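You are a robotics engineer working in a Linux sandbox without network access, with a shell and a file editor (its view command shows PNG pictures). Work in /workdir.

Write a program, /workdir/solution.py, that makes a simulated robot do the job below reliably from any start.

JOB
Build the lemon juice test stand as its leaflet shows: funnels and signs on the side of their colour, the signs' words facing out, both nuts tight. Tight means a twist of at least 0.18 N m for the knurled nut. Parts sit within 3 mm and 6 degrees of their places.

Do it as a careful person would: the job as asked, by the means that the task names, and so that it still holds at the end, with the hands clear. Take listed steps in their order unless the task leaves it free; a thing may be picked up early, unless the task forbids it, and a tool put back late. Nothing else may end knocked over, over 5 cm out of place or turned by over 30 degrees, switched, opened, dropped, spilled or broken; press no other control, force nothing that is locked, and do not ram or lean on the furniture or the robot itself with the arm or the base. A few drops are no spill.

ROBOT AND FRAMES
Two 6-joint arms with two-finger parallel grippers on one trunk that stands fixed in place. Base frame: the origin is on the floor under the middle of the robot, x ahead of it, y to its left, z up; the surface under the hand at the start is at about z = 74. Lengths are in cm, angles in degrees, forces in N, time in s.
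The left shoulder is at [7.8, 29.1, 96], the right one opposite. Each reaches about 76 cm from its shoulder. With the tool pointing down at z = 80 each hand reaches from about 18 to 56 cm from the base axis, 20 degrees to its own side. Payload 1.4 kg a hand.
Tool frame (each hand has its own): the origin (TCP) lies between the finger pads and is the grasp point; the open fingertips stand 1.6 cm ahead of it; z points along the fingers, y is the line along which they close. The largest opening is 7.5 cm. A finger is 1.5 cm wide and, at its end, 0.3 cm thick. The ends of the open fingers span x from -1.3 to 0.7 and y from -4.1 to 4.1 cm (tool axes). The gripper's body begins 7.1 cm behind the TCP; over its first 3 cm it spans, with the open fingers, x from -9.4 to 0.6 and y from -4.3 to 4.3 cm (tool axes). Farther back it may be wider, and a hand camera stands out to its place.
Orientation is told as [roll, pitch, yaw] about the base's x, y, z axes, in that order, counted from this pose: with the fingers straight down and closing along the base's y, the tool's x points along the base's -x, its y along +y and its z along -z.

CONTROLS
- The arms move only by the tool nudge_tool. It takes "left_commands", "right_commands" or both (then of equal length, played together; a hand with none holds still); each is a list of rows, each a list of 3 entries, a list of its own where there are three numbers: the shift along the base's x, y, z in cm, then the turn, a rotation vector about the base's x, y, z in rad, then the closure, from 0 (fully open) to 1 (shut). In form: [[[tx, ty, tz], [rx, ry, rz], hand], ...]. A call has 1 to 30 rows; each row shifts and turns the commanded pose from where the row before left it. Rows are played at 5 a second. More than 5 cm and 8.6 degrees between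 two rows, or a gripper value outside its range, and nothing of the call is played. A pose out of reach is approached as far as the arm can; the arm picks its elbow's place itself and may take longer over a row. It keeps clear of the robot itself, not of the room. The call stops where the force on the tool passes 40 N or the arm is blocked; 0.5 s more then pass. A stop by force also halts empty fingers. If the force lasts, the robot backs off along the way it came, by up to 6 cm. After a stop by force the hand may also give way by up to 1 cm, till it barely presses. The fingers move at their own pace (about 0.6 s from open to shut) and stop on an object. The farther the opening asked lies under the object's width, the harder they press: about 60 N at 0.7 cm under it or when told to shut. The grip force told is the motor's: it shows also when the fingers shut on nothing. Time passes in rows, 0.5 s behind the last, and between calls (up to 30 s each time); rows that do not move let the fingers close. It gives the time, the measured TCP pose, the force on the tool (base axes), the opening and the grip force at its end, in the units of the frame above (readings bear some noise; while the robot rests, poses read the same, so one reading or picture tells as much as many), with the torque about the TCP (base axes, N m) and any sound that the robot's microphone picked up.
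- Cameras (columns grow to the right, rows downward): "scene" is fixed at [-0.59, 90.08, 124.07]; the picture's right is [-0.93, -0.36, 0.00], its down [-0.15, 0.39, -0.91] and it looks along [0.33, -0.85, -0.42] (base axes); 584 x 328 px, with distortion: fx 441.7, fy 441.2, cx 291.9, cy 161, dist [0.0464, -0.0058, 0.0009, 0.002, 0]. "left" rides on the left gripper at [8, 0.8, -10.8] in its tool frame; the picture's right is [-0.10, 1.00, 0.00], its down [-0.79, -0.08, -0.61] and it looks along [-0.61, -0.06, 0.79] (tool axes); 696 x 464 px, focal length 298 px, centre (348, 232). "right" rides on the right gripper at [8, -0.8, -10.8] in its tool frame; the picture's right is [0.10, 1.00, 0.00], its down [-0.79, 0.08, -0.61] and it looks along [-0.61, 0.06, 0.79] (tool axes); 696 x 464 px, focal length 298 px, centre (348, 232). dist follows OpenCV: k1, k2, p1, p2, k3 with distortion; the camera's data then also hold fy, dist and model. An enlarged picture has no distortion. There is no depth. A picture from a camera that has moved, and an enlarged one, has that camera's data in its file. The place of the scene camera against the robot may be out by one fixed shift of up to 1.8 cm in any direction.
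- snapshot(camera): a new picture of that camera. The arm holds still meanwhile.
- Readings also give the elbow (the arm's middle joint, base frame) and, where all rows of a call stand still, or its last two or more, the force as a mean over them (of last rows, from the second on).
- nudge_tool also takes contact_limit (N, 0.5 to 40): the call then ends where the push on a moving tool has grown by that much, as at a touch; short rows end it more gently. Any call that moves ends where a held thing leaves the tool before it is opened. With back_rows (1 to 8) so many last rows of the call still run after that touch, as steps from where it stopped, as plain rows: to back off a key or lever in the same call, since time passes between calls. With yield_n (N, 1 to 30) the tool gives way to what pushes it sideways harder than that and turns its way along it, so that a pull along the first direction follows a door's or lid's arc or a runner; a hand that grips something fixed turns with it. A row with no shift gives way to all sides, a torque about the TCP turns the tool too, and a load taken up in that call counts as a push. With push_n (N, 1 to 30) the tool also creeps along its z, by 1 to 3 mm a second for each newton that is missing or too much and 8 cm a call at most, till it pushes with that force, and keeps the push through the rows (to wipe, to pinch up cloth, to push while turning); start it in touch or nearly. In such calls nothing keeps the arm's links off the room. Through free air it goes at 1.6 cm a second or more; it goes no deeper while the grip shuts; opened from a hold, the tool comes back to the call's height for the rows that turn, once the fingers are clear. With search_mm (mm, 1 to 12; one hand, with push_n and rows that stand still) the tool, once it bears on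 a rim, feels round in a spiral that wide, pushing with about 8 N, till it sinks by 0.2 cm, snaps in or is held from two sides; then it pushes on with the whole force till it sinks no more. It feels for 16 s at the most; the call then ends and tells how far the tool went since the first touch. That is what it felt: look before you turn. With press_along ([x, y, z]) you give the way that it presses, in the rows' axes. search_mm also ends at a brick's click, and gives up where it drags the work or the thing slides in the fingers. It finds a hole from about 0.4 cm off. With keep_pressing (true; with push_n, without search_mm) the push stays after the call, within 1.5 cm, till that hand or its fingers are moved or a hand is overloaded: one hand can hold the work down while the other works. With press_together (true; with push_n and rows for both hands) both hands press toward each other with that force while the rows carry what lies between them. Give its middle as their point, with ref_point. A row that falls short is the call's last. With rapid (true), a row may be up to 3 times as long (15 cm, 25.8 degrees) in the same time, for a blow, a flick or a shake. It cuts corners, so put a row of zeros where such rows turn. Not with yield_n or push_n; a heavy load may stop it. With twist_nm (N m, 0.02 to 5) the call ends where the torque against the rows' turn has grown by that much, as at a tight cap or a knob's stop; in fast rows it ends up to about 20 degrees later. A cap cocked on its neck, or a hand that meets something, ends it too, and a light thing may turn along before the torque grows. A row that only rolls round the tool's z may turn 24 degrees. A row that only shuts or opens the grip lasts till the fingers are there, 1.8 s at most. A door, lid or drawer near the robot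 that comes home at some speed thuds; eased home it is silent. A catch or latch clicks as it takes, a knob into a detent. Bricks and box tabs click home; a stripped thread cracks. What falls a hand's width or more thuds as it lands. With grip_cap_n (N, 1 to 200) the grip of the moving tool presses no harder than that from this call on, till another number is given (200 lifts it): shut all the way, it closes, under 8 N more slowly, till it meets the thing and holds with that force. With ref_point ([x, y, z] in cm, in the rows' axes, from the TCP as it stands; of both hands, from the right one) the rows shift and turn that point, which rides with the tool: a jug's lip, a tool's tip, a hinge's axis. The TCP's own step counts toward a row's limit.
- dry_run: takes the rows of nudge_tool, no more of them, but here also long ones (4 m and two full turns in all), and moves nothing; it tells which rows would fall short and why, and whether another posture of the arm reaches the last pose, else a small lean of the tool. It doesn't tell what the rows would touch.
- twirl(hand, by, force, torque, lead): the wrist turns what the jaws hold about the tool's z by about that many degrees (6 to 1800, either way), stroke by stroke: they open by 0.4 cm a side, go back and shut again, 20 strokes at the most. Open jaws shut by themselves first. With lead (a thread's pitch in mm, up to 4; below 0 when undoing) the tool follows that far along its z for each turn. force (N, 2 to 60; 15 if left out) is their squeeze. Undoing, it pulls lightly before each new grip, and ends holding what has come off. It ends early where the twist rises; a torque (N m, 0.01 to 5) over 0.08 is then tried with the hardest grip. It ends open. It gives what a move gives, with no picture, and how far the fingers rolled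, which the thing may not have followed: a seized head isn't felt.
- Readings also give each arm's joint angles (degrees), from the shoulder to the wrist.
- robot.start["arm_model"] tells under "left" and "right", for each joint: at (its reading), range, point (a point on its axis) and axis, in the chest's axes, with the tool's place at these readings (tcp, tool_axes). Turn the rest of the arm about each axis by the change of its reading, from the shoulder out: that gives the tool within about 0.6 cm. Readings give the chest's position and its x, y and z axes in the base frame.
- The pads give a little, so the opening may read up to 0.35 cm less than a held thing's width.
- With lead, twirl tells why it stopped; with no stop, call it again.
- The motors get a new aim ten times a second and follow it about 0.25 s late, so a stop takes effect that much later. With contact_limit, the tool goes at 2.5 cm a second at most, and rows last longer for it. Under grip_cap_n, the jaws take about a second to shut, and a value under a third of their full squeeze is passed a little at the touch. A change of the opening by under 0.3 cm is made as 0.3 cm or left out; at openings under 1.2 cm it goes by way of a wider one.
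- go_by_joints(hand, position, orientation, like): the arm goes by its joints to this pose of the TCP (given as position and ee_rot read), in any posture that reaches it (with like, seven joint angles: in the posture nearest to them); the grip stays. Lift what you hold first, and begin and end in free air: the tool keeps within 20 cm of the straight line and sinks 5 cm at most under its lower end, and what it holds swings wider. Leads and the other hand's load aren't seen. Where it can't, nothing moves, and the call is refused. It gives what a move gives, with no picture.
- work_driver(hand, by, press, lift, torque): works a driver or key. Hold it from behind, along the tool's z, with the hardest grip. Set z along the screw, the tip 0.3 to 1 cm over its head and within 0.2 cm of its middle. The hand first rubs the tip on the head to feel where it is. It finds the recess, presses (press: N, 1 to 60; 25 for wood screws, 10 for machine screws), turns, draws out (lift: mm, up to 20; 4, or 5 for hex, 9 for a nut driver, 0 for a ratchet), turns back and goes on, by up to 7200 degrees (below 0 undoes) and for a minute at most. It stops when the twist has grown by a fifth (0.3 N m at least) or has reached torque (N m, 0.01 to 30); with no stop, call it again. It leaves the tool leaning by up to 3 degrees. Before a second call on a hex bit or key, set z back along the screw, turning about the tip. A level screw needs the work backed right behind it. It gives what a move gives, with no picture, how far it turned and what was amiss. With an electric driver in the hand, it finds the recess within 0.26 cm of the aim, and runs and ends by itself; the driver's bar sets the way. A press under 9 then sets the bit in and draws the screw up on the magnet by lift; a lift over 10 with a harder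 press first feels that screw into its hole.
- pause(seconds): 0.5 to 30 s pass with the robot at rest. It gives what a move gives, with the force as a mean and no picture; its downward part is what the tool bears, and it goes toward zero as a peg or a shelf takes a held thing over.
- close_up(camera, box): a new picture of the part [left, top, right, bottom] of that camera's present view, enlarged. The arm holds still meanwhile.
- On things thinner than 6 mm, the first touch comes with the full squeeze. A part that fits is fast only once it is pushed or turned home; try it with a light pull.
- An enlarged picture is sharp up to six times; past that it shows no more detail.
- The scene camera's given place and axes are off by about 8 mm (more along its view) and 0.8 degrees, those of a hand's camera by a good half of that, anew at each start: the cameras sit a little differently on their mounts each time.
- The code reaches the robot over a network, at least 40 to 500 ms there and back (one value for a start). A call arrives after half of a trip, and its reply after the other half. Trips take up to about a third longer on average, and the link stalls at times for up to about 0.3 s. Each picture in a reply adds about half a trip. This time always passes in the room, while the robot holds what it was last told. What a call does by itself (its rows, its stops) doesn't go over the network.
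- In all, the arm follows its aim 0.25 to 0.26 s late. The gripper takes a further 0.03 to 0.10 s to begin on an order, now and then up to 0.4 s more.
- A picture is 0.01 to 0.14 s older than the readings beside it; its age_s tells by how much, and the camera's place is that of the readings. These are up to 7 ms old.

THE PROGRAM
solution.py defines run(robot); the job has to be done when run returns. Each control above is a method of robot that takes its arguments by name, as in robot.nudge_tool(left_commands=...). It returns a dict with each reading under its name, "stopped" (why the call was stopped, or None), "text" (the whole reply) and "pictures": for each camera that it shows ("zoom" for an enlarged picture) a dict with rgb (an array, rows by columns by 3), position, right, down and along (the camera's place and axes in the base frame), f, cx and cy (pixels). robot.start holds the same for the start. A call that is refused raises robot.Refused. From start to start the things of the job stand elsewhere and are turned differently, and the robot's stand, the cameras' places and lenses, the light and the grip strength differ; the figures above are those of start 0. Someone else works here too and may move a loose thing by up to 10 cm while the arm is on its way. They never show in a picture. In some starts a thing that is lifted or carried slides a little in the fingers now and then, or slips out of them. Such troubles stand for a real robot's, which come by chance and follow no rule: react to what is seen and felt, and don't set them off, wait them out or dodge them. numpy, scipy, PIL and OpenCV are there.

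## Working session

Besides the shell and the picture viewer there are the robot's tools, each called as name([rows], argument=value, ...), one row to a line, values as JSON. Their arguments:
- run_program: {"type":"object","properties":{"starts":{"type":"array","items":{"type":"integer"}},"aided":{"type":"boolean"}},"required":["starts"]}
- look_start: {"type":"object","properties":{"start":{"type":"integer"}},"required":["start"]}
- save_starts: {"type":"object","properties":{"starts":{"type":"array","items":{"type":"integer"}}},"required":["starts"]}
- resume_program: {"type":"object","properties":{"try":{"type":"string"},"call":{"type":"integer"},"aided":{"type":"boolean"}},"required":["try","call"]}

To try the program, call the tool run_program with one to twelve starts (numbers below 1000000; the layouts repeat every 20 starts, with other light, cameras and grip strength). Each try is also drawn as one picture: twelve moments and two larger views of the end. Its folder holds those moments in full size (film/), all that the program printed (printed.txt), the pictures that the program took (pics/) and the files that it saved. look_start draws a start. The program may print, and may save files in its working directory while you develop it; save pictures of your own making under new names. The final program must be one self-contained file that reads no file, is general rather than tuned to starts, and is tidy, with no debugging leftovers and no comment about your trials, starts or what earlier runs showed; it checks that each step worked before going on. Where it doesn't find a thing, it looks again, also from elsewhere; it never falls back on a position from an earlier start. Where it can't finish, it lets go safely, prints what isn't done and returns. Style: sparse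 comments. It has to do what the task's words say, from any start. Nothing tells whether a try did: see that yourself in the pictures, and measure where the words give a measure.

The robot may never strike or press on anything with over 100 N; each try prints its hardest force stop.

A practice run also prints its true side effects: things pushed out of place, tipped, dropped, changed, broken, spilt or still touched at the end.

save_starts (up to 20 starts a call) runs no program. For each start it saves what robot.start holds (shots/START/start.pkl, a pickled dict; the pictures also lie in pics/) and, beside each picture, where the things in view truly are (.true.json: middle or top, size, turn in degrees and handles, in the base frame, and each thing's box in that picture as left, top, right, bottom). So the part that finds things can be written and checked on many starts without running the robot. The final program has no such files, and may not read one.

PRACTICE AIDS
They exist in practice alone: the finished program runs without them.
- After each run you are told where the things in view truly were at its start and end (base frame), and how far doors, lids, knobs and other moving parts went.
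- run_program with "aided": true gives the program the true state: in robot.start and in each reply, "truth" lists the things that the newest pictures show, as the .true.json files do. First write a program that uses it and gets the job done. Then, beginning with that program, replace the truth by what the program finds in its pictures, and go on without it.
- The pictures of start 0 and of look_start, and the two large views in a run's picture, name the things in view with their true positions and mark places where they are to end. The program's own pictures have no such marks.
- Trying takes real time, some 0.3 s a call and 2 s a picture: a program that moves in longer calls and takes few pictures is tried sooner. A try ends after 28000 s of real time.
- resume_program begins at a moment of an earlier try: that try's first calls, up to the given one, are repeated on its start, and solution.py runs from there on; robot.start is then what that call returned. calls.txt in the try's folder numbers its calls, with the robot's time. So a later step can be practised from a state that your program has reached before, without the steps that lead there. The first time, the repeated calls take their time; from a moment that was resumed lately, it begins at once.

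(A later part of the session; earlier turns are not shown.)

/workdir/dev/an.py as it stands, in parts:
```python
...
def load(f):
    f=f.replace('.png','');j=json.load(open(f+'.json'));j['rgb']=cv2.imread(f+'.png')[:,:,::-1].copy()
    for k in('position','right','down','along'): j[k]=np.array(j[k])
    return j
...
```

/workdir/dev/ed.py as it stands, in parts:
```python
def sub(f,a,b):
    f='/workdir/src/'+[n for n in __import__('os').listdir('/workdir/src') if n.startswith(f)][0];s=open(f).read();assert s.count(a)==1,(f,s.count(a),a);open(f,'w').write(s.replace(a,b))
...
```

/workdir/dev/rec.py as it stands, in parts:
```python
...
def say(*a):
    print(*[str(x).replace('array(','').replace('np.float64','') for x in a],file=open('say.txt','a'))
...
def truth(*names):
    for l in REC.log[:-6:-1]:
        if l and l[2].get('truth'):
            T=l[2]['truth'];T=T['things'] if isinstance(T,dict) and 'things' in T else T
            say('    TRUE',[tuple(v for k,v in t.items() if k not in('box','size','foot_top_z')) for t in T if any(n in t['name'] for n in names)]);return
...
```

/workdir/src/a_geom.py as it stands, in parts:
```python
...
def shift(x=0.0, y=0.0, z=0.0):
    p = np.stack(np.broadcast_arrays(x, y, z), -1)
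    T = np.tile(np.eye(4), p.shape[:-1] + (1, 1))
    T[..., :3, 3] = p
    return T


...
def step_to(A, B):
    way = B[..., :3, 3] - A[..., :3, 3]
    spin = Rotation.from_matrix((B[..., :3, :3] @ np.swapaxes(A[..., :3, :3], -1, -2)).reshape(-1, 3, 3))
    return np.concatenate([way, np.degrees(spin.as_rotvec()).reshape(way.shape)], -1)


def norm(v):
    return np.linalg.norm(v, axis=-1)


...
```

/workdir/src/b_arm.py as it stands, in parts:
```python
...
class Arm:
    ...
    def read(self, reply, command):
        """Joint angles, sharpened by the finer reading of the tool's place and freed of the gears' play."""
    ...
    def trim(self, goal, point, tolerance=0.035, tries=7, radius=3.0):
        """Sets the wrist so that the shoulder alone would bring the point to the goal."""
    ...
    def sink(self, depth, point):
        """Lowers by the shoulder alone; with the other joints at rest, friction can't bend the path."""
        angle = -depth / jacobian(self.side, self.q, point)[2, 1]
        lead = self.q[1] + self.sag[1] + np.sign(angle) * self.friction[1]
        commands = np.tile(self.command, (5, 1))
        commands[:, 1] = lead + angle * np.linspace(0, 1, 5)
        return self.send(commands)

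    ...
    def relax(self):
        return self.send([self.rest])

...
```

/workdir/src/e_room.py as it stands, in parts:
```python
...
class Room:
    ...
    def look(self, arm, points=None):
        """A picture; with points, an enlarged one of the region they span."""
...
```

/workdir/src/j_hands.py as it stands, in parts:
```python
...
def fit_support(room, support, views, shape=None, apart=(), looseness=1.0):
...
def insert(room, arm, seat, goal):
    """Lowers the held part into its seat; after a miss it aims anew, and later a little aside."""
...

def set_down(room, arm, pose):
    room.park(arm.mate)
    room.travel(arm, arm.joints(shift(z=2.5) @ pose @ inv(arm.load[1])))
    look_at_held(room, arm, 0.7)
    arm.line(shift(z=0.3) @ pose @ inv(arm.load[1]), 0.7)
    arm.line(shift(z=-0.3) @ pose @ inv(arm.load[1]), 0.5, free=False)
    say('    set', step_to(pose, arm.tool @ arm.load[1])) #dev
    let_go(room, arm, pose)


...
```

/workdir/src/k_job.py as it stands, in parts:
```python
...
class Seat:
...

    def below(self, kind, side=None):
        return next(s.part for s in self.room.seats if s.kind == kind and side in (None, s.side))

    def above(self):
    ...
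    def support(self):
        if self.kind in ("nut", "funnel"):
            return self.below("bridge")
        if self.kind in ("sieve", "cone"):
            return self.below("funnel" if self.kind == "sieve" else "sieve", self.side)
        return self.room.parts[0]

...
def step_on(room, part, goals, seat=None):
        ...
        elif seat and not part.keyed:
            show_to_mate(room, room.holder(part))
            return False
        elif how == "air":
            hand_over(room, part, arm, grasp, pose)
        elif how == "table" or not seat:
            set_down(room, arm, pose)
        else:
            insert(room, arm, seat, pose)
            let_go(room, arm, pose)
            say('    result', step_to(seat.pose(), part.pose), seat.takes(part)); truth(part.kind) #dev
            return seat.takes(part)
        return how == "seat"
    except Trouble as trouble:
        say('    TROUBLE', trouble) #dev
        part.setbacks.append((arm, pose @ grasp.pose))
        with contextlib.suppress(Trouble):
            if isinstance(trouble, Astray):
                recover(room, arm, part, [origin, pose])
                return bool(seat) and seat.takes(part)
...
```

```bash
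cd /workdir && python3 dev/q3.py 52; awk '/sieve \[\(/{p=1} p' runs/055_start171/say.txt | grep -v -e '^ *trim' -e CHECK -e TURN | cut -c1-150 | head -120
```

```text
052_start156 B [0.  0.5] sieve1 F+0.6,-0.3 S+1.3,+0.4 | sieve-1 F+1.0,-1.0 S+1.7,-0.5 | cone1 F+0.6,+0.7 S+0.3,+1.4 C+1.3,+1.4 | cone-1 F+0.0,+0.0 S-1.3,+0.5 C-1.3,+0.5
052_start157 B [ 0.  -1.1] sieve1 F-1.2,-1.1 S-0.4,+0.7 | sieve-1 F-0.2,-0.7 S+1.5,-0.9 | cone1 F-1.2,+0.0 S-0.4,+0.7 C-1.4,+0.7 | cone-1 F-0.2,-0.7 S-0.5,-0.9 C-0.5,-0.9
052_start158 B [ 0.  -0.8] sieve1 F+0.2,+0.2 S+1.9,+0.2 | sieve-1 F+0.4,-0.1 S+1.1,+0.2 | cone1 F+0.2,+0.2 S+0.9,+0.2 C+1.9,+1.2 | cone-1 F+0.4,-0.1 S+0.1,+0.2 C+0.1,+1.2
052_start159 B [-1.   1.1] sieve1 F-0.2,+1.9 S+0.5,+1.9 | sieve-1 F-0.2,+0.1 S+1.6,+0.3 | cone1 F-0.2,+0.9 S+0.5,+0.9 C+0.5,+1.9 | cone-1 F-0.2,+1.1 S+0.6,+1.3 C+1.6,+1.3
052_start161 B [ 0.  -0.5] sieve1 F+0.6,-0.1 S+1.3,-0.6 C+3.3,+1.4 | sieve-1 F+1.0,-1.0 S+1.7,-0.5 | cone1 F+0.6,-0.1 S+0.3,-0.6 C+0.3,-0.6 | cone-1 F+0.0,-1.0 S-0.3,-1.5 C-0.3,-2.5
052_start162 B [ 0.  -0.3] sieve1 F+0.9,+1.1 S+0.7,+1.6 | sieve-1 F-0.3,-0.8 S+0.4,-1.2 | cone1 F-0.1,+0.1 S-0.3,+0.6 C-1.3,+1.6 | cone-1 F-0.3,-0.8 S+0.4,-1.2 C+0.4,-1.2
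052_start163 B [-0.7  0.6] sieve1 F+0.7,+0.3 S+1.7,+0.0 | sieve-1 F-0.1,+1.4 S+0.9,+1.1 C+2.9,+2.1 | cone1 F+0.7,+0.4 S+1.7,+1.0 C+1.7,+1.0 | cone-1 F-0.1,+1.4 S+0.9,+2.1 C+0.9,+2.1
('funn', 'F') 14 [1.06 1.79]
('funn', 'S') 4 [42.66 70.71]
('siev', 'F') 14 [0.98 1.92]
('siev', 'S') 14 [1.55 2.  ]
('cone', 'F') 14 [0.74 1.38]
('cone', 'S') 14 [1.19 2.3 ]
('cone', 'C') 14 [1.72 2.47]
('siev', 'C') 2 [3.58 3.58]
1937.2 947 sieve [('pick', 'right', 7, [ 50.91, -22.66])), ('table', 'right', 7, [36.5, -0.5])), ('pick', 'left', 35, [36.5, -0.5])), ('seat', 'left',
    see sieve 0.76 0.63 150 [ -0.2   -0.06  -0.03   0.03  -0.02 -17.55]
1944.0 949 sieve [('pick', 'right', 7, [ 50.71, -22.73])), ('table', 'right', 7, [36.5, -0.5])), ('pick', 'left', 35, [36.5, -0.5])), ('seat', 'left',
    see sieve 0.78 0.54 149 [ 0.01 -0.02 -0.09 -0.07 -0.05  1.43]
    came [ 0.2   0.02  0.17 -0.07 -0.62 -0.17]
    sank [ 0.06  0.02  0.   -0.07 -0.2  -0.13]
    width 1.25
    held sieve 0.83 0.77 115 [ 0.3  -0.05  0.37  0.23  0.56  0.05] 
    held sieve 0.83 0.78 115 [-0.   -0.    0.01 -0.01 -0.07 -0.  ] 
1957.3 958 sieve [('table', 'right', 7, [36.5, -0.5])), ('pick', 'left', 35, [36.5, -0.5])), ('seat', 'left', 35, [57.38,  6.29]))]
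    held sieve 0.83 0.81 115 [ 0.   -0.   -0.    0.    0.02  0.01] 
    set [-0.21 -0.14  0.12 -0.33  0.2   0.05]
    see sieve 0.75 0.62 158 [ 0.03  0.01 -0.01  0.55  0.22 -0.43]
    see sieve 0.75 0.62 158 [ 0.02  0.01 -0.08  0.53  0.23 -0.41]
1976.4 967 sieve [('pick', 'left', 35, [36.37, -0.65])), ('seat', 'left', 35, [57.38,  6.29]))]
    see sieve 0.83 0.74 156 [-0.   -0.27  0.06 -0.77  0.19 -0.89]
    came [-0.33  0.12 -0.14  0.33  0.36 -0.06]
    width 1.25
    held sieve 0.87 0.84 121 [-0.   -0.04 -0.01  0.66 -0.6  -0.39] 
    held sieve 0.85 0.79 121 [-0.   -0.    0.    0.02 -0.    0.02] 
1998.4 978 sieve [('seat', 'left', 34, [57.38,  6.29]))]
    held sieve 0.84 0.76 121 [ 0.    0.   -0.    0.01 -0.    0.09] 
    base red funnel 0.94 0.88 60 [ 0.11 -0.15  0.11 -0.93  0.3  -0.  ]
    came [-0.25  0.19  0.45  0.55  0.79  0.25]
    held sieve 0.87 0.82 121 [ 0.    0.    0.   -0.   -0.01  0.01] 
    base red funnel 0.91 0.85 45 [ 0.05  0.01 -0.04 -0.03 -0.03  0.  ]
    probe 1.0 [ 0.05 -0.12  0.1   0.19  0.58  0.14]
    down [0.07 0.02 0.15 0.26 0.64 0.23]
    held sieve 0.88 0.85 109 [-0.   -0.    0.    0.02 -0.04 -0.01] 
    base red funnel 0.86 0.8 18 [ 0.19 -0.18  0.05  0.14  0.07 -0.  ]
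    seen [ 0.02 -0.01 -0.01 -0.16  0.4   0.31] 0.0
    see sieve 0.8 0.75 156 [-0.09  0.02  0.26 -0.48 -0.32 -0.3 ]
    see sieve 0.8 0.75 156 [-0.1   0.02  0.11 -0.48 -0.31 -0.31]
    result [-0.17  0.12  0.14 -0.48 -0.3   0.01] True
CK 997 sieve1 2032.3 1353 122
2032.3 998 sieve [('pick', 'right', 42, [ 46.86, -46.11])), ('seat', 'right', 42, [55.91, -4.18]))]
    see sieve 0.75 0.65 152 [-0.11 -0.15 -0.18 -0.27  0.04  4.15]
    came [-0.43  0.2  -0.27  0.38  0.48  0.19]
    width 1.25
    held sieve 0.8 0.77 122 [-0.02 -0.05  0.08  0.25 -0.23 -0.19] 
    held sieve 0.78 0.7 122 [-0.    0.    0.01 -0.03 -0.    0.  ] 
2053.9 1009 sieve [('seat', 'right', 41, [55.91, -4.18]))]
    held sieve 0.81 0.7 122 [ 0.01  0.01 -0.   -0.07  0.05  0.01] 
    base blue funnel 0.92 0.87 65 [ 0.08  0.01 -0.07 -0.23 -0.06 -0.  ]
    came [-0.04  0.1   1.56  0.22 -0.07  0.07]
    held sieve 0.83 0.71 122 [-0.   -0.   -0.   -0.01 -0.02  0.01] 
    base blue funnel 0.93 0.88 58 [-0.01  0.04 -0.02  0.04  0.   -0.  ]
    probe 1.0 [ 0.01 -0.08  0.2  -0.83  0.85 -0.08]
    down [ 0.2   0.01  0.15 -0.53  0.33 -0.2 ]
    held sieve 0.85 0.81 122 [ 0.    0.01 -0.   -0.16  0.09  0.15] 
    base blue funnel 0.66 0.61 34 [ 0.19 -0.    0.14 -0.13  0.05  0.  ]
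    seen [-0.01  0.01  0.01 -0.31  0.39 -0.21] 0.0
    see sieve 0.79 0.71 149 [-0.09 -0.04  0.02  0.26 -0.33  0.17]
    see sieve 0.79 0.71 149 [-0.09 -0.04 -0.01  0.26 -0.33  0.18]
    result [ -0.07  -0.04  -0.03   0.46  -0.05 -90.07] True
CK 1025 sieve-1 2080.6 1378 124
2080.6 1026 cone [('pick', 'left', 35, [ 31.74, -14.47])), ('seat', 'left', 35, [57.59,  6.17]))]
    see cone 0.82 0.7 126 [-0.25 -0.2   0.44 -0.51  0.56 -1.99]
    came [-0.1  -0.05 -0.05  0.12 -0.16 -0.18]
    width 4.64
    held cone 0.9 0.82 115 [ 0.07 -0.03  0.01  0.41 -0.71 -0.85] 
    held cone 0.89 0.8 115 [-0.01 -0.01  0.01  0.11 -0.26 -0.04] 
2102.8 1036 cone [('seat', 'left', 34, [57.59,  6.17]))]
    held cone 0.88 0.78 115 [ 0.   -0.   -0.01  0.03  0.01 -0.  ] 
    socket [0.22 0.98 0.26]
2116.3 1040 cone [('table', 'left', 34, [41. , 11.5])), ('pick', 'left', 35, [41. , 11.5])), ('seat', 'left', 35, [57.59,  6.17]))]
    held cone 0.87 0.74 115 [ 0.    0.   -0.   -0.12  0.02 -0.07] 
    set [ 0.34 -0.2  -0.16 -0.41 -0.67 -0.08]
    see cone 0.79 0.63 124 [ 0.03 -0.07 -0.02 -0.34  0.09  0.13]
    see cone 0.79 0.63 124 [ 0.03 -0.07  0.07 -0.34  0.1   0.13]
2138.1 1049 cone [('pick', 'left', 35, [41.41, 11.2 ])), ('seat', 'left', 35, [57.59,  6.17]))]
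    see cone 0.81 0.72 126 [-0.04  0.15 -0.14 -0.41  0.23 -0.11]
    came [-0.23  0.12 -0.02 -0.15  0.56 -0.29]
    width 4.64
    held cone 0.88 0.82 111 [-0.05  0.   -0.01  0.45 -0.34 -0.18] 
    held cone 0.88 0.85 112 [-0.01 -0.    0.01  0.1  -0.21  0.03] 
2156.3 1061 cone [('seat', 'left', 34, [57.59,  6.17]))]
    held cone 0.89 0.77 111 [-0.    0.    0.    0.01 -0.06 -0.  ] 
    base sieve 0.84 0.8 89 [ 0.02  0.08  0.02 -0.04  0.21  0.4 ]
    came [-0.14 -0.    2.99  0.16  0.33  0.  ]
    held cone 0.9 0.89 111 [ 0.   -0.   -0.    0.    0.04  0.04] 
    base sieve 0.54 0.37 76 [-0.3   0.12 -0.3  -0.04 -0.14  0.01]
    probe 2.8 [ 0.32 -0.18  2.29  0.7   1.03  0.09]
    down [ 0.37 -0.23  0.3   0.5   0.55  0.03]
    held cone 0.88 0.84 63 [-0.    0.   -0.   -0.    0.04  0.05] 
    base sieve 0.92 0.88 75 [ 0.37 -0.29  0.11  0.04  0.37 -0.  ]
    seen [ 0.01 -0.03  0.02  0.34  0.14 -0.08] 0.0
    see cone 0.79 0.71 77 [-0.1   0.03  0.02 -0.24  0.08  0.23]
    see cone 0.79 0.71 77 [-0.09  0.03  0.11 -0.24  0.1   0.24]
    result [-0.14  0.08  0.19  0.27 -0.05  0.22] True
CK 1079 cone1 2187.2 1435 128
2187.2 1080 cone [('pick', 'right', 35, [ 38.28, -29.04])), ('seat', 'right', 35, [56.09, -4.15]))]
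    see cone 0.78 0.71 126 [-0.1   0.11 -0.15 -0.21  0.   -0.88]
    came [-0.35 -0.13 -0.23 -0.09  0.49 -0.32]
    width 4.64
    held cone 0.84 0.75 112 [ 0.05 -0.05  0.07  0.28  0.14 -0.1 ] 
    held cone 0.82 0.72 112 [-0.01  0.    0.01 -0.06 -0.2   0.02] 
2208.9 1090 cone [('seat', 'right', 35, [56.09, -4.15]))]
    held cone 0.85 0.71 112 [ 0.    0.   -0.02 -0.05 -0.07 -0.06] 
    socket [0.23 0.26 0.99]
2222.1 1094 cone [('seat', 'right', 34, [56.09, -4.15]))]
    held cone 0.82 0.69 112 [-0.02  0.    0.01 -0.05 -0.21 -0.09] 
    base sieve 0.79 0.74 84 [-0.04 -0.05 -0.    0.04  0.15 -0.41]
    came [-0.14  0.05  3.33 -0.07  0.12  0.27]
    held cone 0.83 0.81 112 [ 0.   -0.    0.01  0.02  0.   -0.02] 
    base sieve 0.79 0.76 78 [-0.03  0.07  0.04  0.   -0.02 -0.02]
    probe 2.8 [-0.05 -0.04  1.89 -1.13  1.04  0.17]
    down [-0.12 -0.02  0.05 -1.11  1.07  0.17]
    held cone 0.83 0.82 64 [ 0.   -0.   -0.    0.01  0.1  -0.  ] 
    base sieve 0.89 0.87 65 [-0.09 -0.01 -0.04  0.03  0.08  0.  ]
    seen [-0.04 -0.01  0.1  -1.16  1.09  0.16] 0.0
    see cone 0.71 0.62 76 [ 0.14 -0.14  0.09  0.24  0.03 -0.29]
    see cone 0.7 0.61 76 [ 0.15 -0.14 -0.02  0.24  0.04 -0.34]
    result [ 0.12 -0.09  0.09 -0.14 -0.33 89.94] True
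CK 1112 cone-1 2257.5 1472 130
    see red funnel 0.86 0.57 49 [-0.28  0.07 -0.36 -0.13  0.07  2.12]
    see red funnel 0.89 0.8 24 [-0.06  0.11 -0.11 -0.05 -0.02 -1.26]
    see red funnel 0.78 0.76 64 [-0.2   0.37 -0.2  -0.07 -0.25 -0.02]
    see blue funnel 0.87 0.79 35 [-0.05 -0.23 -0.13  0.01  0.1  -3.08]
    see blue funnel 0.86 0.6 25 [ 0.19 -0.16  0.04  0.03  0.09 10.25]
```

```bash
cd /workdir && cat src/d_vision.py | sed -n 60,182p; sed -n 1,60p src/e_room.py; cat dev/ed.py
```

```text
        self.spread = np.diag(spread) if np.ndim(spread) == 1 else spread
        self.blockers = [list(others) + v.hands for v in views]
        self.images = [v.smooth() for v in views]
        starts = [(np.zeros(6), 2)] + [(z, 0) for z in (self.search() if search else [])]
        self.worth, self.match, self.weakest, self.z, self.count = max(
            (self.refine(*start) for start in starts), key=lambda fit: fit[0] - 0.003 * fit[3] @ fit[3])
        self.pose = self.pose_at(self.z)
        self.good = self.match > 0.47 and self.weakest > 0.25 and self.count > 15

    def pose_at(self, z):
        return moved(self.guess, z @ self.spread.T)

    def samples(self, T):
        """For each view, the visible edge samples in the shape's frame."""
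        found = []
        for view, blockers in zip(self.views, self.blockers):
            eye = apply(inv(T), view.eye)
            E = self.shape.outline(eye)
            for solid in self.shape.solids:
                E = E[~solid.hides(eye, E[:, :3], -0.04)]
            P = apply(T, E[:, :3])
            found.append(E[view.inside(view.project(P), 5) & view.sees(P, blockers, -0.1)])
        return found

    @staticmethod
    def across(view, T, E):
        u = view.project(apply(T, E[:, :3]))
        t = view.project(apply(T, E[:, :3] + 0.01 * E[:, 3:])) - u
        t /= norm(t)[..., None] + 1e-12
        return u, t[..., ::-1] * [1, -1]

    def search(self):
        rng = np.random.default_rng(0)
        sets = [(v, E[::len(E) // 70 + 1]) for v, E in zip(self.views, self.samples(self.guess)) if len(E) > 8]
        if not sets:
            return []
        maps = [self.edge_maps(v) for v, _ in sets]
        zs = np.vstack([np.zeros(6), rng.normal(size=(2500, 6)) * 1.15])
        for blur, keep in ((2.6, 40), (1.6, 12), (0.9, 1)):
            poses, score = self.pose_at(zs), 0
            for (view, E), (zoom, layers) in zip(sets, maps):
                u, n = self.across(view, poses, E)
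                layer = np.round(np.arctan2(n[..., 1], n[..., 0]) * 8 / np.pi).astype(int) % 8
                soft = cv2.GaussianBlur(cv2.dilate(layers, np.ones((3, 3)), iterations=int(blur)), (0, 0), blur)
                pixel = np.clip(np.round((u + 0.5) * zoom - 0.5), 0, np.array(soft.shape[1::-1]) - 1).astype(int)
                score = score + soft[pixel[..., 1], pixel[..., 0], layer].sum(1)
            score = score / sum(len(E) for _, E in sets) - 0.003 * (zs ** 2).sum(1)
            best = zs[np.argsort(-score)[:keep]]
            jitter = min(0.4, 0.09 * blur / np.abs(self.spread[:3]).max())
            zs = np.vstack([best, best[rng.integers(keep, size=1200)] + rng.normal(size=(1200, 6)) * jitter])
        return best

    def edge_maps(self, view):
        zoom = min(1.0, 10 / view.scale(self.guess[:3, 3]))
        image = cv2.resize(view.smooth(), None, fx=zoom, fy=zoom, interpolation=cv2.INTER_AREA)
        gy, gx = np.gradient(np.log(image + 15), axis=(0, 1))
        xx, xy, yy = (gx * gx).sum(-1), (gx * gy).sum(-1), (gy * gy).sum(-1)
        strength, way = np.sqrt(xx + yy), np.arctan2(2 * xy, xx - yy)
        facing = np.maximum(np.cos(way[..., None] - np.arange(8, dtype=np.float32) * np.float32(np.pi / 4)), 0)
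        return zoom, (strength ** 2 / (strength ** 2 + 0.06 ** 2))[..., None] * facing

    def nearest_edges(self, image, u, n, reach):
        s = np.arange(-reach - 1, reach + 1.01, 0.5)
        along = n[:, ::-1] * [1, -1]
        line = sum(sample(image, (u + k * along)[:, None] + s[:, None] * n[:, None]) for k in (-2, -0.7, 0.7, 2)) / 4
        step = norm(line[:, 2:] - line[:, :-2])
        contrast = step / (norm(line[:, 1:-1]) + 25)
        s, rows = s[1:-1], np.arange(len(u))
        peak = (step[:, 1:-1] >= step[:, :-2]) & (step[:, 1:-1] >= step[:, 2:])
        worth = np.sqrt(contrast[:, 1:-1]) * np.exp(-(s[1:-1] / reach) ** 2) * peak
        i = worth.argmax(1) + 1
        a, b, c = step[rows, i - 1], step[rows, i], step[rows, i + 1]
        offset = s[i] + 0.25 * np.clip((a - c) / np.minimum(a - 2 * b + c, -1e-6), -1, 1)
        strength = contrast[rows, i] * (worth.max(1) > 0)
        return offset, strength ** 2 / (strength ** 2 + 0.02 ** 2)

    @staticmethod
    def doubled(E, u, n, scale):
        """Which samples lie, in the picture, on another edge of the shape."""
        apart = u[:, None] - u
        close = (np.abs((apart * n[:, None]).sum(-1)) < 1.5) & (norm(apart) < 0.45 * scale) & (np.abs(n @ n.T) > 0.95)
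        return (close & (norm(E[:, None, :3] - E[:, :3]) > 1)).any(1)

    def refine(self, z, skip):
        """Gives the fit's worth, the share of edges that match in all and in the weakest way, z and the number of samples."""
        for width in (0.3, 0.22, 0.15, 0.1, 0.07, 0.07)[skip:]:
            poses = self.pose_at(z + np.vstack([np.zeros(6), 1e-3 * np.eye(6)]))
            rows, seen = [], []
            for view, image, E in zip(self.views, self.images, self.samples(poses[0])):
                if len(E):
                    u, n = self.across(view, poses, E)
                    scale = view.scale(poses[0, :3, 3])
                    reach = max(width * scale, 1.5 + 8 * width)
                    offset, weight = self.nearest_edges(image, u[0], n[0], reach)
                    slope = ((u[1:] - u[0]) * n[0]).sum(-1).T / 1e-3
                    noise = np.hypot(0.5, 0.015 * scale)
                    rows.append(np.column_stack([slope / noise, offset / noise, weight, np.full(len(E), reach / noise / 4)]))
                    seen.append((E, u[0], n[0], scale))
            if not rows:
                return 0.0, 0.0, 0.0, z, 0
            rows = np.vstack(rows)
            A, b, weight, soft = rows[:, :6], rows[:, 6], rows[:, 7], rows[:, 8]
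            dz = np.zeros(6)
            for _ in range(5):
                w = 0.3 * weight / (1 + ((b - A @ dz) / soft) ** 2)
                H = A.T @ (A * w[:, None]) + np.eye(6)
                dz = np.linalg.solve(H, A.T @ (w * b) - z)
            z = z + dz
        hits = weight * np.exp(-0.5 * ((b - A @ dz) / 1.5) ** 2)
        weakest = eigh(A.T @ (A * hits[:, None]) + 10 * np.eye(6), A.T @ A + 10 * np.eye(6))[0][0]
        worth = (hits * (1 - 0.6 * np.concatenate([self.doubled(*edges) for edges in seen]))).mean() + 0.5 * weakest
        return worth, hits.mean(), weakest, z, len(rows)


def spread_in(frame_pose, pose, sigmas):
    """A spread given along the axes of, and about the origin of, another frame."""
    R, arm = frame_pose[:3, :3], pose[:3, 3] - frame_pose[:3, 3]
    L = np.zeros((6, 6))
    L[:3, :3], L[3:, 3:] = R, R
    L[:3, 3:] = np.radians(np.cross(R.T, arm).T)
    return L * sigmas


# ---------------------------------------------------------------- keeping clear of things

BODY = [(block((-30, 16.6), (-42, 42), (60, 88)), np.eye(4)), (drum((4, 60), (4, 140)), np.eye(4))]
BODY += [(drum((6.5, 60), (6.5, 100)), shift(6, y)) for y in (-30, 30)]
LINK_SIZES = [5.5, 4.4, 4.0, 4.0, 4.0, 4.0, 4.2, 4.6, 4.5]
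TIP_ALLOWANCE = 0.8
TRAVEL_GAP = 2.5


def walls(right, left):
    return [(block((-40, 130), ys, (60, 170)), np.eye(4)) for ys in ((right - 30, right), (left, left + 30))]


class Room:
    """What is known to stand where, and ways for an arm through it."""

    def __init__(self, robot):
        self.robot = robot
        self.arms = left, right = [Arm(robot, "left"), Arm(robot, "right")]
        left.mate, right.mate = right, left
        self.parts = []
        self.walls = walls(-43, 43)
        self.fixtures = [(block((18, 100), (-70, 70), (60, 89)), np.eye(4))]

    def holder(self, part):
        return next((arm for arm in self.arms if arm.load and arm.load[0] is part), None)

    def solids(self, without=()):
        return [s for p in self.parts if p not in without and not self.holder(p) for s in p.solids()]

    @staticmethod
    def balls(arm, q, opening, load=None):
        elbow, pitch, wrist, tool = (shift(*arm.errors[6:9]) @ T for T in chain(arm.side, q + arm.errors[:6]))
        hand = hand_balls(arm.side, opening)
        centres = [elbow[:, None, :3, 3], apply(pitch, grid([0], [0], np.linspace(0, -23, 5))),
                   apply(wrist, [[0, 0, 0], [-7.2, 0, 0]]), apply(elbow, [[0, 0, -8]]), apply(tool, hand[:, :3])]
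        radii = [LINK_SIZES, hand[:, 3] - TIP_ALLOWANCE * hand[:, 4]]
        if load:
            part, held = load
            centres.append(apply(tool @ held, part.shape.skin))
            radii.append(np.zeros(len(part.shape.skin)))
        return np.concatenate(centres, 1), np.concatenate(radii)

    def gaps(self, arm, q, opening, load=None, without=(), partner=False):
        """For each posture the gap to each thing, counted up to 4 cm."""
        centres, radii = self.balls(arm, np.atleast_2d(q), opening, load)
        found = [(centres[..., 2] - TABLE - radii).min(1)]
        for solid, T in self.solids(without) + self.fixtures + self.walls + BODY:
            found.append((solid.gap(T, centres, radii + 4) - radii).min(1))
        if partner:
            mate = arm.mate
            there, sizes = self.balls(mate, mate.q[None], mate.opening, mate.load)
            mine, theirs = (np.flatnonzero((r > 1.6) | (np.arange(len(r)) % 3 == 0)) for r in (radii, sizes))
            found.append((norm(centres[:, mine, None] - there[0, theirs]) - radii[mine, None] - sizes[theirs]).min((1, 2)) - 2)
        return np.minimum(np.stack(found, 1), 4)

    def clearance(self, *posture, **options):
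        return self.gaps(*posture, **options).min(1)

    @staticmethod
def sub(f,a,b):
    f='/workdir/src/'+[n for n in __import__('os').listdir('/workdir/src') if n.startswith(f)][0];s=open(f).read();assert s.count(a)==1,(f,s.count(a),a);open(f,'w').write(s.replace(a,b))
def between(f,a,z,b):
    """replaces from the start of a up to the start of z (None: end of file)"""
    f='/workdir/src/'+[n for n in __import__('os').listdir('/workdir/src') if n.startswith(f)][0];s=open(f).read();assert s.count(a)==1,(f,s.count(a),a);i=s.index(a);j=s.index(z,i+1) if z else len(s);open(f,'w').write(s[:i]+b+s[j:])
```

```bash
cd /workdir && cat dev/rec.py; cat mk.py; ls runs/052_start161 | head -50
```

```text
import pickle, time, base64, zlib, traceback, io
np.set_printoptions(precision=2, suppress=True, linewidth=220)
def say(*a):
    print(*[str(x).replace('array(','').replace('np.float64','') for x in a],file=open('say.txt','a'))
class Rec:
    def __init__(s,robot,base=0):
        s._r=robot;s.start=robot.start;s.Refused=robot.Refused;s.log=[None]*base+[('start',{},s.strip(robot.start))];s.t=0;s.views=[]
    def strip(s,r):
        r=dict(r)
        if 'pictures' in r: r['pictures']={k:{a:b for a,b in p.items() if a!='rgb'} for k,p in r['pictures'].items()}
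        return r
    def __getattr__(s,name):
        if name.startswith('__'): raise AttributeError(name)
        def f(**kw):
            try: r=getattr(s._r,name)(**kw)
            except s.Refused as e:
                s.log.append((name,kw,{'refused':str(e)}));say('   REFUSED',len(s.log)-1,e);raise
            s.log.append((name,kw,s.strip(r)));s.t=r.get('time_s',s.t);s.last=r
            if r.get('stopped'): say('   STOP',len(s.log)-1,r['stopped'])
            for l in r.get('text','').split('\n'):
                if 'sound' in l or 'heard' in l: say('   SOUND',len(s.log)-1,l)
            return r
        return f
    def save(s): pickle.dump(s.log,open('log.pkl','wb'))
class _P(pickle.Pickler):
    def persistent_id(s,o):
        if isinstance(o,type) and globals().get(o.__name__) is o and o.__module__==Room.__module__: return ('c',o.__name__)
        if type(o).__name__=='Rec': return ('r',)
        if isinstance(o,Shape):
            for k,v in SHAPES.items():
                if v is o: return ('s',k)
def dumps(o):
    b=io.BytesIO();_P(b).dump(o);return b.getvalue()
def loads(data,robot):
    class U(pickle.Unpickler):
        def persistent_load(s,p): return robot if p[0]=='r' else globals()[p[1]] if p[0]=='c' else SHAPES[p[1]]
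    return U(io.BytesIO(data)).load()
class Halt(BaseException): pass
STOP_AT=None;STATE=None
def checkpoint(room,name):
    n=len(room.robot.log)-1
    open(f'ck_{n:04d}_{name}.pkl','wb').write(dumps(room));say('CK',n,name,room.robot.t,round(time.time()-T0),round(time.process_time()))
    if name==STOP_AT: raise Halt()
T0=time.time()
_Fit=Fit
class Fit(_Fit):
    def __init__(s,shape,guess,spread,views,others=(),*a,**k):
        super().__init__(shape,guess,spread,views,others,*a,**k)
        kind=[n for n,v in SHAPES.items() if v is shape]
        if kind and REC and all(hasattr(v,'call') for v in views):
            with open('fits.pkl','ab') as f: f.write(dumps(dict(kind=kind[0],guess=guess,spread=s.spread,pose=s.pose,match=s.match,others=[(o.corners,T) for o,T in others],views=[dict(call=v.call,f=v.f,centre=v.centre,pose=v.pose,hands=[(o.corners,T) for o,T in v.hands]) for v in views])))
_look=Room.look
def _looked(room,arm,points=None):
    v=_look(room,arm,points);v.call=len(room.robot.log)-1;cv2.imwrite(f'p{v.call}.png',v.rgb[:,:,::-1]);return v
Room.look=_looked
REC=None
_run=run
def run(robot):
    global REC
    REC=r=Rec(robot,STATE[0] if STATE else 0)
    try:
        if STATE: resumed(loads(zlib.decompress(base64.b64decode(STATE[1])),r))
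        else: _run(r)
    except Halt: pass
    except Exception:
        say(traceback.format_exc());print(traceback.format_exc()[-600:])
    finally: r.save()
def truth(*names):
    for l in REC.log[:-6:-1]:
        if l and l[2].get('truth'):
            T=l[2]['truth'];T=T['things'] if isinstance(T,dict) and 'things' in T else T
            say('    TRUE',[tuple(v for k,v in t.items() if k not in('box','size','foot_top_z')) for t in T if any(n in t['name'] for n in names)]);return
def fresh(room):
    room.arms[0].mate,room.arms[1].mate=room.arms[::-1]
    for p in room.parts: p.shape=SHAPES[p.kind];p.margin=getattr(p,'margin',.85)
    for a in room.arms:
        if not hasattr(a,'gain'): a.gain,a.bias,a.threshold=np.ones(6),np.zeros(6),np.full((2,6),1.35)
def resumed(room):
    fresh(room)
    try: look_ahead(room) if not room.seats[0].done else None;build(room)
    except (Trouble,Lost): say(traceback.format_exc())
    withdraw(room)
"""python3 mk.py [final] [stop=NAME] [from=RUN:CALL[:START]] [extra.py]"""
import sys,glob,base64,zlib,re
src=''.join(open(f).read() for f in sorted(glob.glob('src/*.py')))
if 'final' in sys.argv:
    src=''.join(l for l in src.splitlines(True) if not l.rstrip().endswith('#dev')).rstrip()+'\n'
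else:
    src+='\n'+open('dev/rec.py').read()
    for a in sys.argv[1:]:
        if a.startswith('stop='): src+=f'STOP_AT={a[5:]!r}\n'
        elif a.startswith('from='):
            r,c,*s=a[5:].split(':');f=glob.glob(f'runs/{int(r):03d}_start{s[0] if s else "*"}/ck_{int(c):04d}_*.pkl')[0];print(f)
            src+=f'STATE=({int(c)},{base64.b64encode(zlib.compress(open(f,"rb").read()))!r})\n'
        else: src+=open(a).read()
compile(src,'solution.py','exec');open('solution.py','w').write(src)
calls.txt
ck_0046_survey.pkl
ck_0080_sign1.pkl
ck_0108_sign-1.pkl
ck_0140_glass1.pkl
ck_0172_glass-1.pkl
ck_0217_post1.pkl
ck_0252_post-1.pkl
ck_0310_bridge0.pkl
ck_0457_nut1.pkl
ck_0598_nut-1.pkl
ck_0636_funnel1.pkl
ck_0673_funnel-1.pkl
ck_0709_sieve1.pkl
ck_0735_sieve-1.pkl
ck_0769_cone1.pkl
ck_0806_cone-1.pkl
film
film.png
fits.pkl
log.pkl
p103.png
p104.png
p108.png
p11.png
p111.png
p116.png
p118.png
p121.png
p122.png
p127.png
p128.png
p13.png
p135.png
p136.png
p140.png
p143.png
p148.png
p15.png
p150.png
p154.png
p155.png
p161.png
p162.png
p167.png
p168.png
p17.png
p172.png
p174.png
p178.png
```

```bash
cd /workdir && cp -r src /tmp/src_055 && python3 - <<'E'
exec(open('/workdir/dev/ed.py').read())
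sub('j_','''def set_down(room, arm, pose):''','''def centre_stack(room, arm, seat):
    """Draws a seated cone over the middle of the bridge's hole, since the play of its funnel and its sieve adds up."""
    held, hole = arm.load[1], seat.beside("funnel", seat.side)
    for _ in range(2):
        arm.relax()
        pose, seen = arm.tool @ held, fit_support(room, hole.support, [room.look(arm)]).good
        miss = step_to(pose, hole.pose())[:2]
        say('    CENTRE', step_to(pose, hole.pose())[:3], (arm.tool @ arm.mount)[:3, 3] - pose[:3, 3], (hole.support.pose @ shift(z=6))[:3, 3] - hole.support.pose[:3, 3], len(room.robot.log) - 1); truth('cone', 'bridge', 'slab') #dev
        if not (seen and 0.1 < norm(miss) < 0.5):
            return
        arm.sink(-0.3, held)
        arm.trim(shift(*miss) @ pose, held)
        arm.sink((arm.tool @ held)[2, 3] - pose[2, 3] + 0.05, held)
        say('    centred', step_to(shift(*miss) @ pose, arm.tool @ held)) #dev


def set_down(room, arm, pose):''')
sub('k_','''    def below(self, kind, side=None):
        return next(s.part for s in self.room.seats if s.kind == kind and side in (None, s.side))
''','''    def beside(self, kind, side=None):
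        return next(s for s in self.room.seats if s.kind == kind and side in (None, s.side))

    def below(self, kind, side=None):
        return self.beside(kind, side).part
''')
sub('k_','''            insert(room, arm, seat, pose)
''','''            insert(room, arm, seat, pose)
            if part.kind == "cone":
                centre_stack(room, arm, seat)
''')
E
grep -n "def step_to" -A6 src/a_geom.py; grep -n "def look" -A22 src/e_room.py; python3 mk.py from=52:735:161
```

```text
83:def step_to(A, B):
84-    way = B[..., :3, 3] - A[..., :3, 3]
85-    spin = Rotation.from_matrix((B[..., :3, :3] @ np.swapaxes(A[..., :3, :3], -1, -2)).reshape(-1, 3, 3))
86-    return np.concatenate([way, np.degrees(spin.as_rotvec()).reshape(way.shape)], -1)
87-
88-
89-def norm(v):
123:    def look(self, arm, points=None):
124-        """A picture; with points, an enlarged one of the region they span."""
125-        hands = [s for a in self.arms for s in hand_solids(a.tool, a.width)]
126-        box = None
127-        if points is not None:
128-            seen = apply(inv(arm.tool @ arm.camera_mount()), points)
129-            uv = seen[:, :2] / np.maximum(seen[:, 2:], 1) * 298 + [348, 232]
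130-            half = np.clip((np.ptp(uv, axis=0) / [1.5, 1]).max() / 2 + 12, 42, 232) * np.array([1.5, 1])
131-            middle = np.clip((uv.min(0) + uv.max(0)) / 2, half, [696, 464] - half)
132-            if half[1] < 200:
133-                box = [int(round(v)) for v in (*(middle - half), *(middle + half))]
134-        if box is None:
135-            return View(self.robot.snapshot(camera=arm.name)["pictures"][arm.name], arm, hands)
136-        return View(self.robot.close_up(camera=arm.name, box=box)["pictures"]["zoom"], arm, hands)
137-
138-    def viewpoints(self, arm, point, distances, count=1500, tilts=(-8, 48), partner=False):
139-        """Free postures whose camera has the point in the clear upper part of its picture."""
140-        rng = np.random.default_rng(0)
141-        bearing = np.degrees(np.arctan2(point[1] - 30 * arm.side, point[0] - 6))
142-        R = pointing(bearing + rng.uniform(-65, 65, count), rng.uniform(*tilts, count))
143-        R = R @ turn(X, rng.uniform(-15, 15, count))
144-        ray = turn(Y, rng.uniform(-14, 14, count)) @ turn(X, rng.uniform(17, 25, count))
145-        seen = (R @ arm.camera_mount() @ ray @ shift(z=rng.uniform(*distances, count)))[:, :3, 3]
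runs/052_start161/ck_0735_sieve-1.pkl
```

```bash
cd /workdir && python3 mk.py
```

```text
(no output)
```

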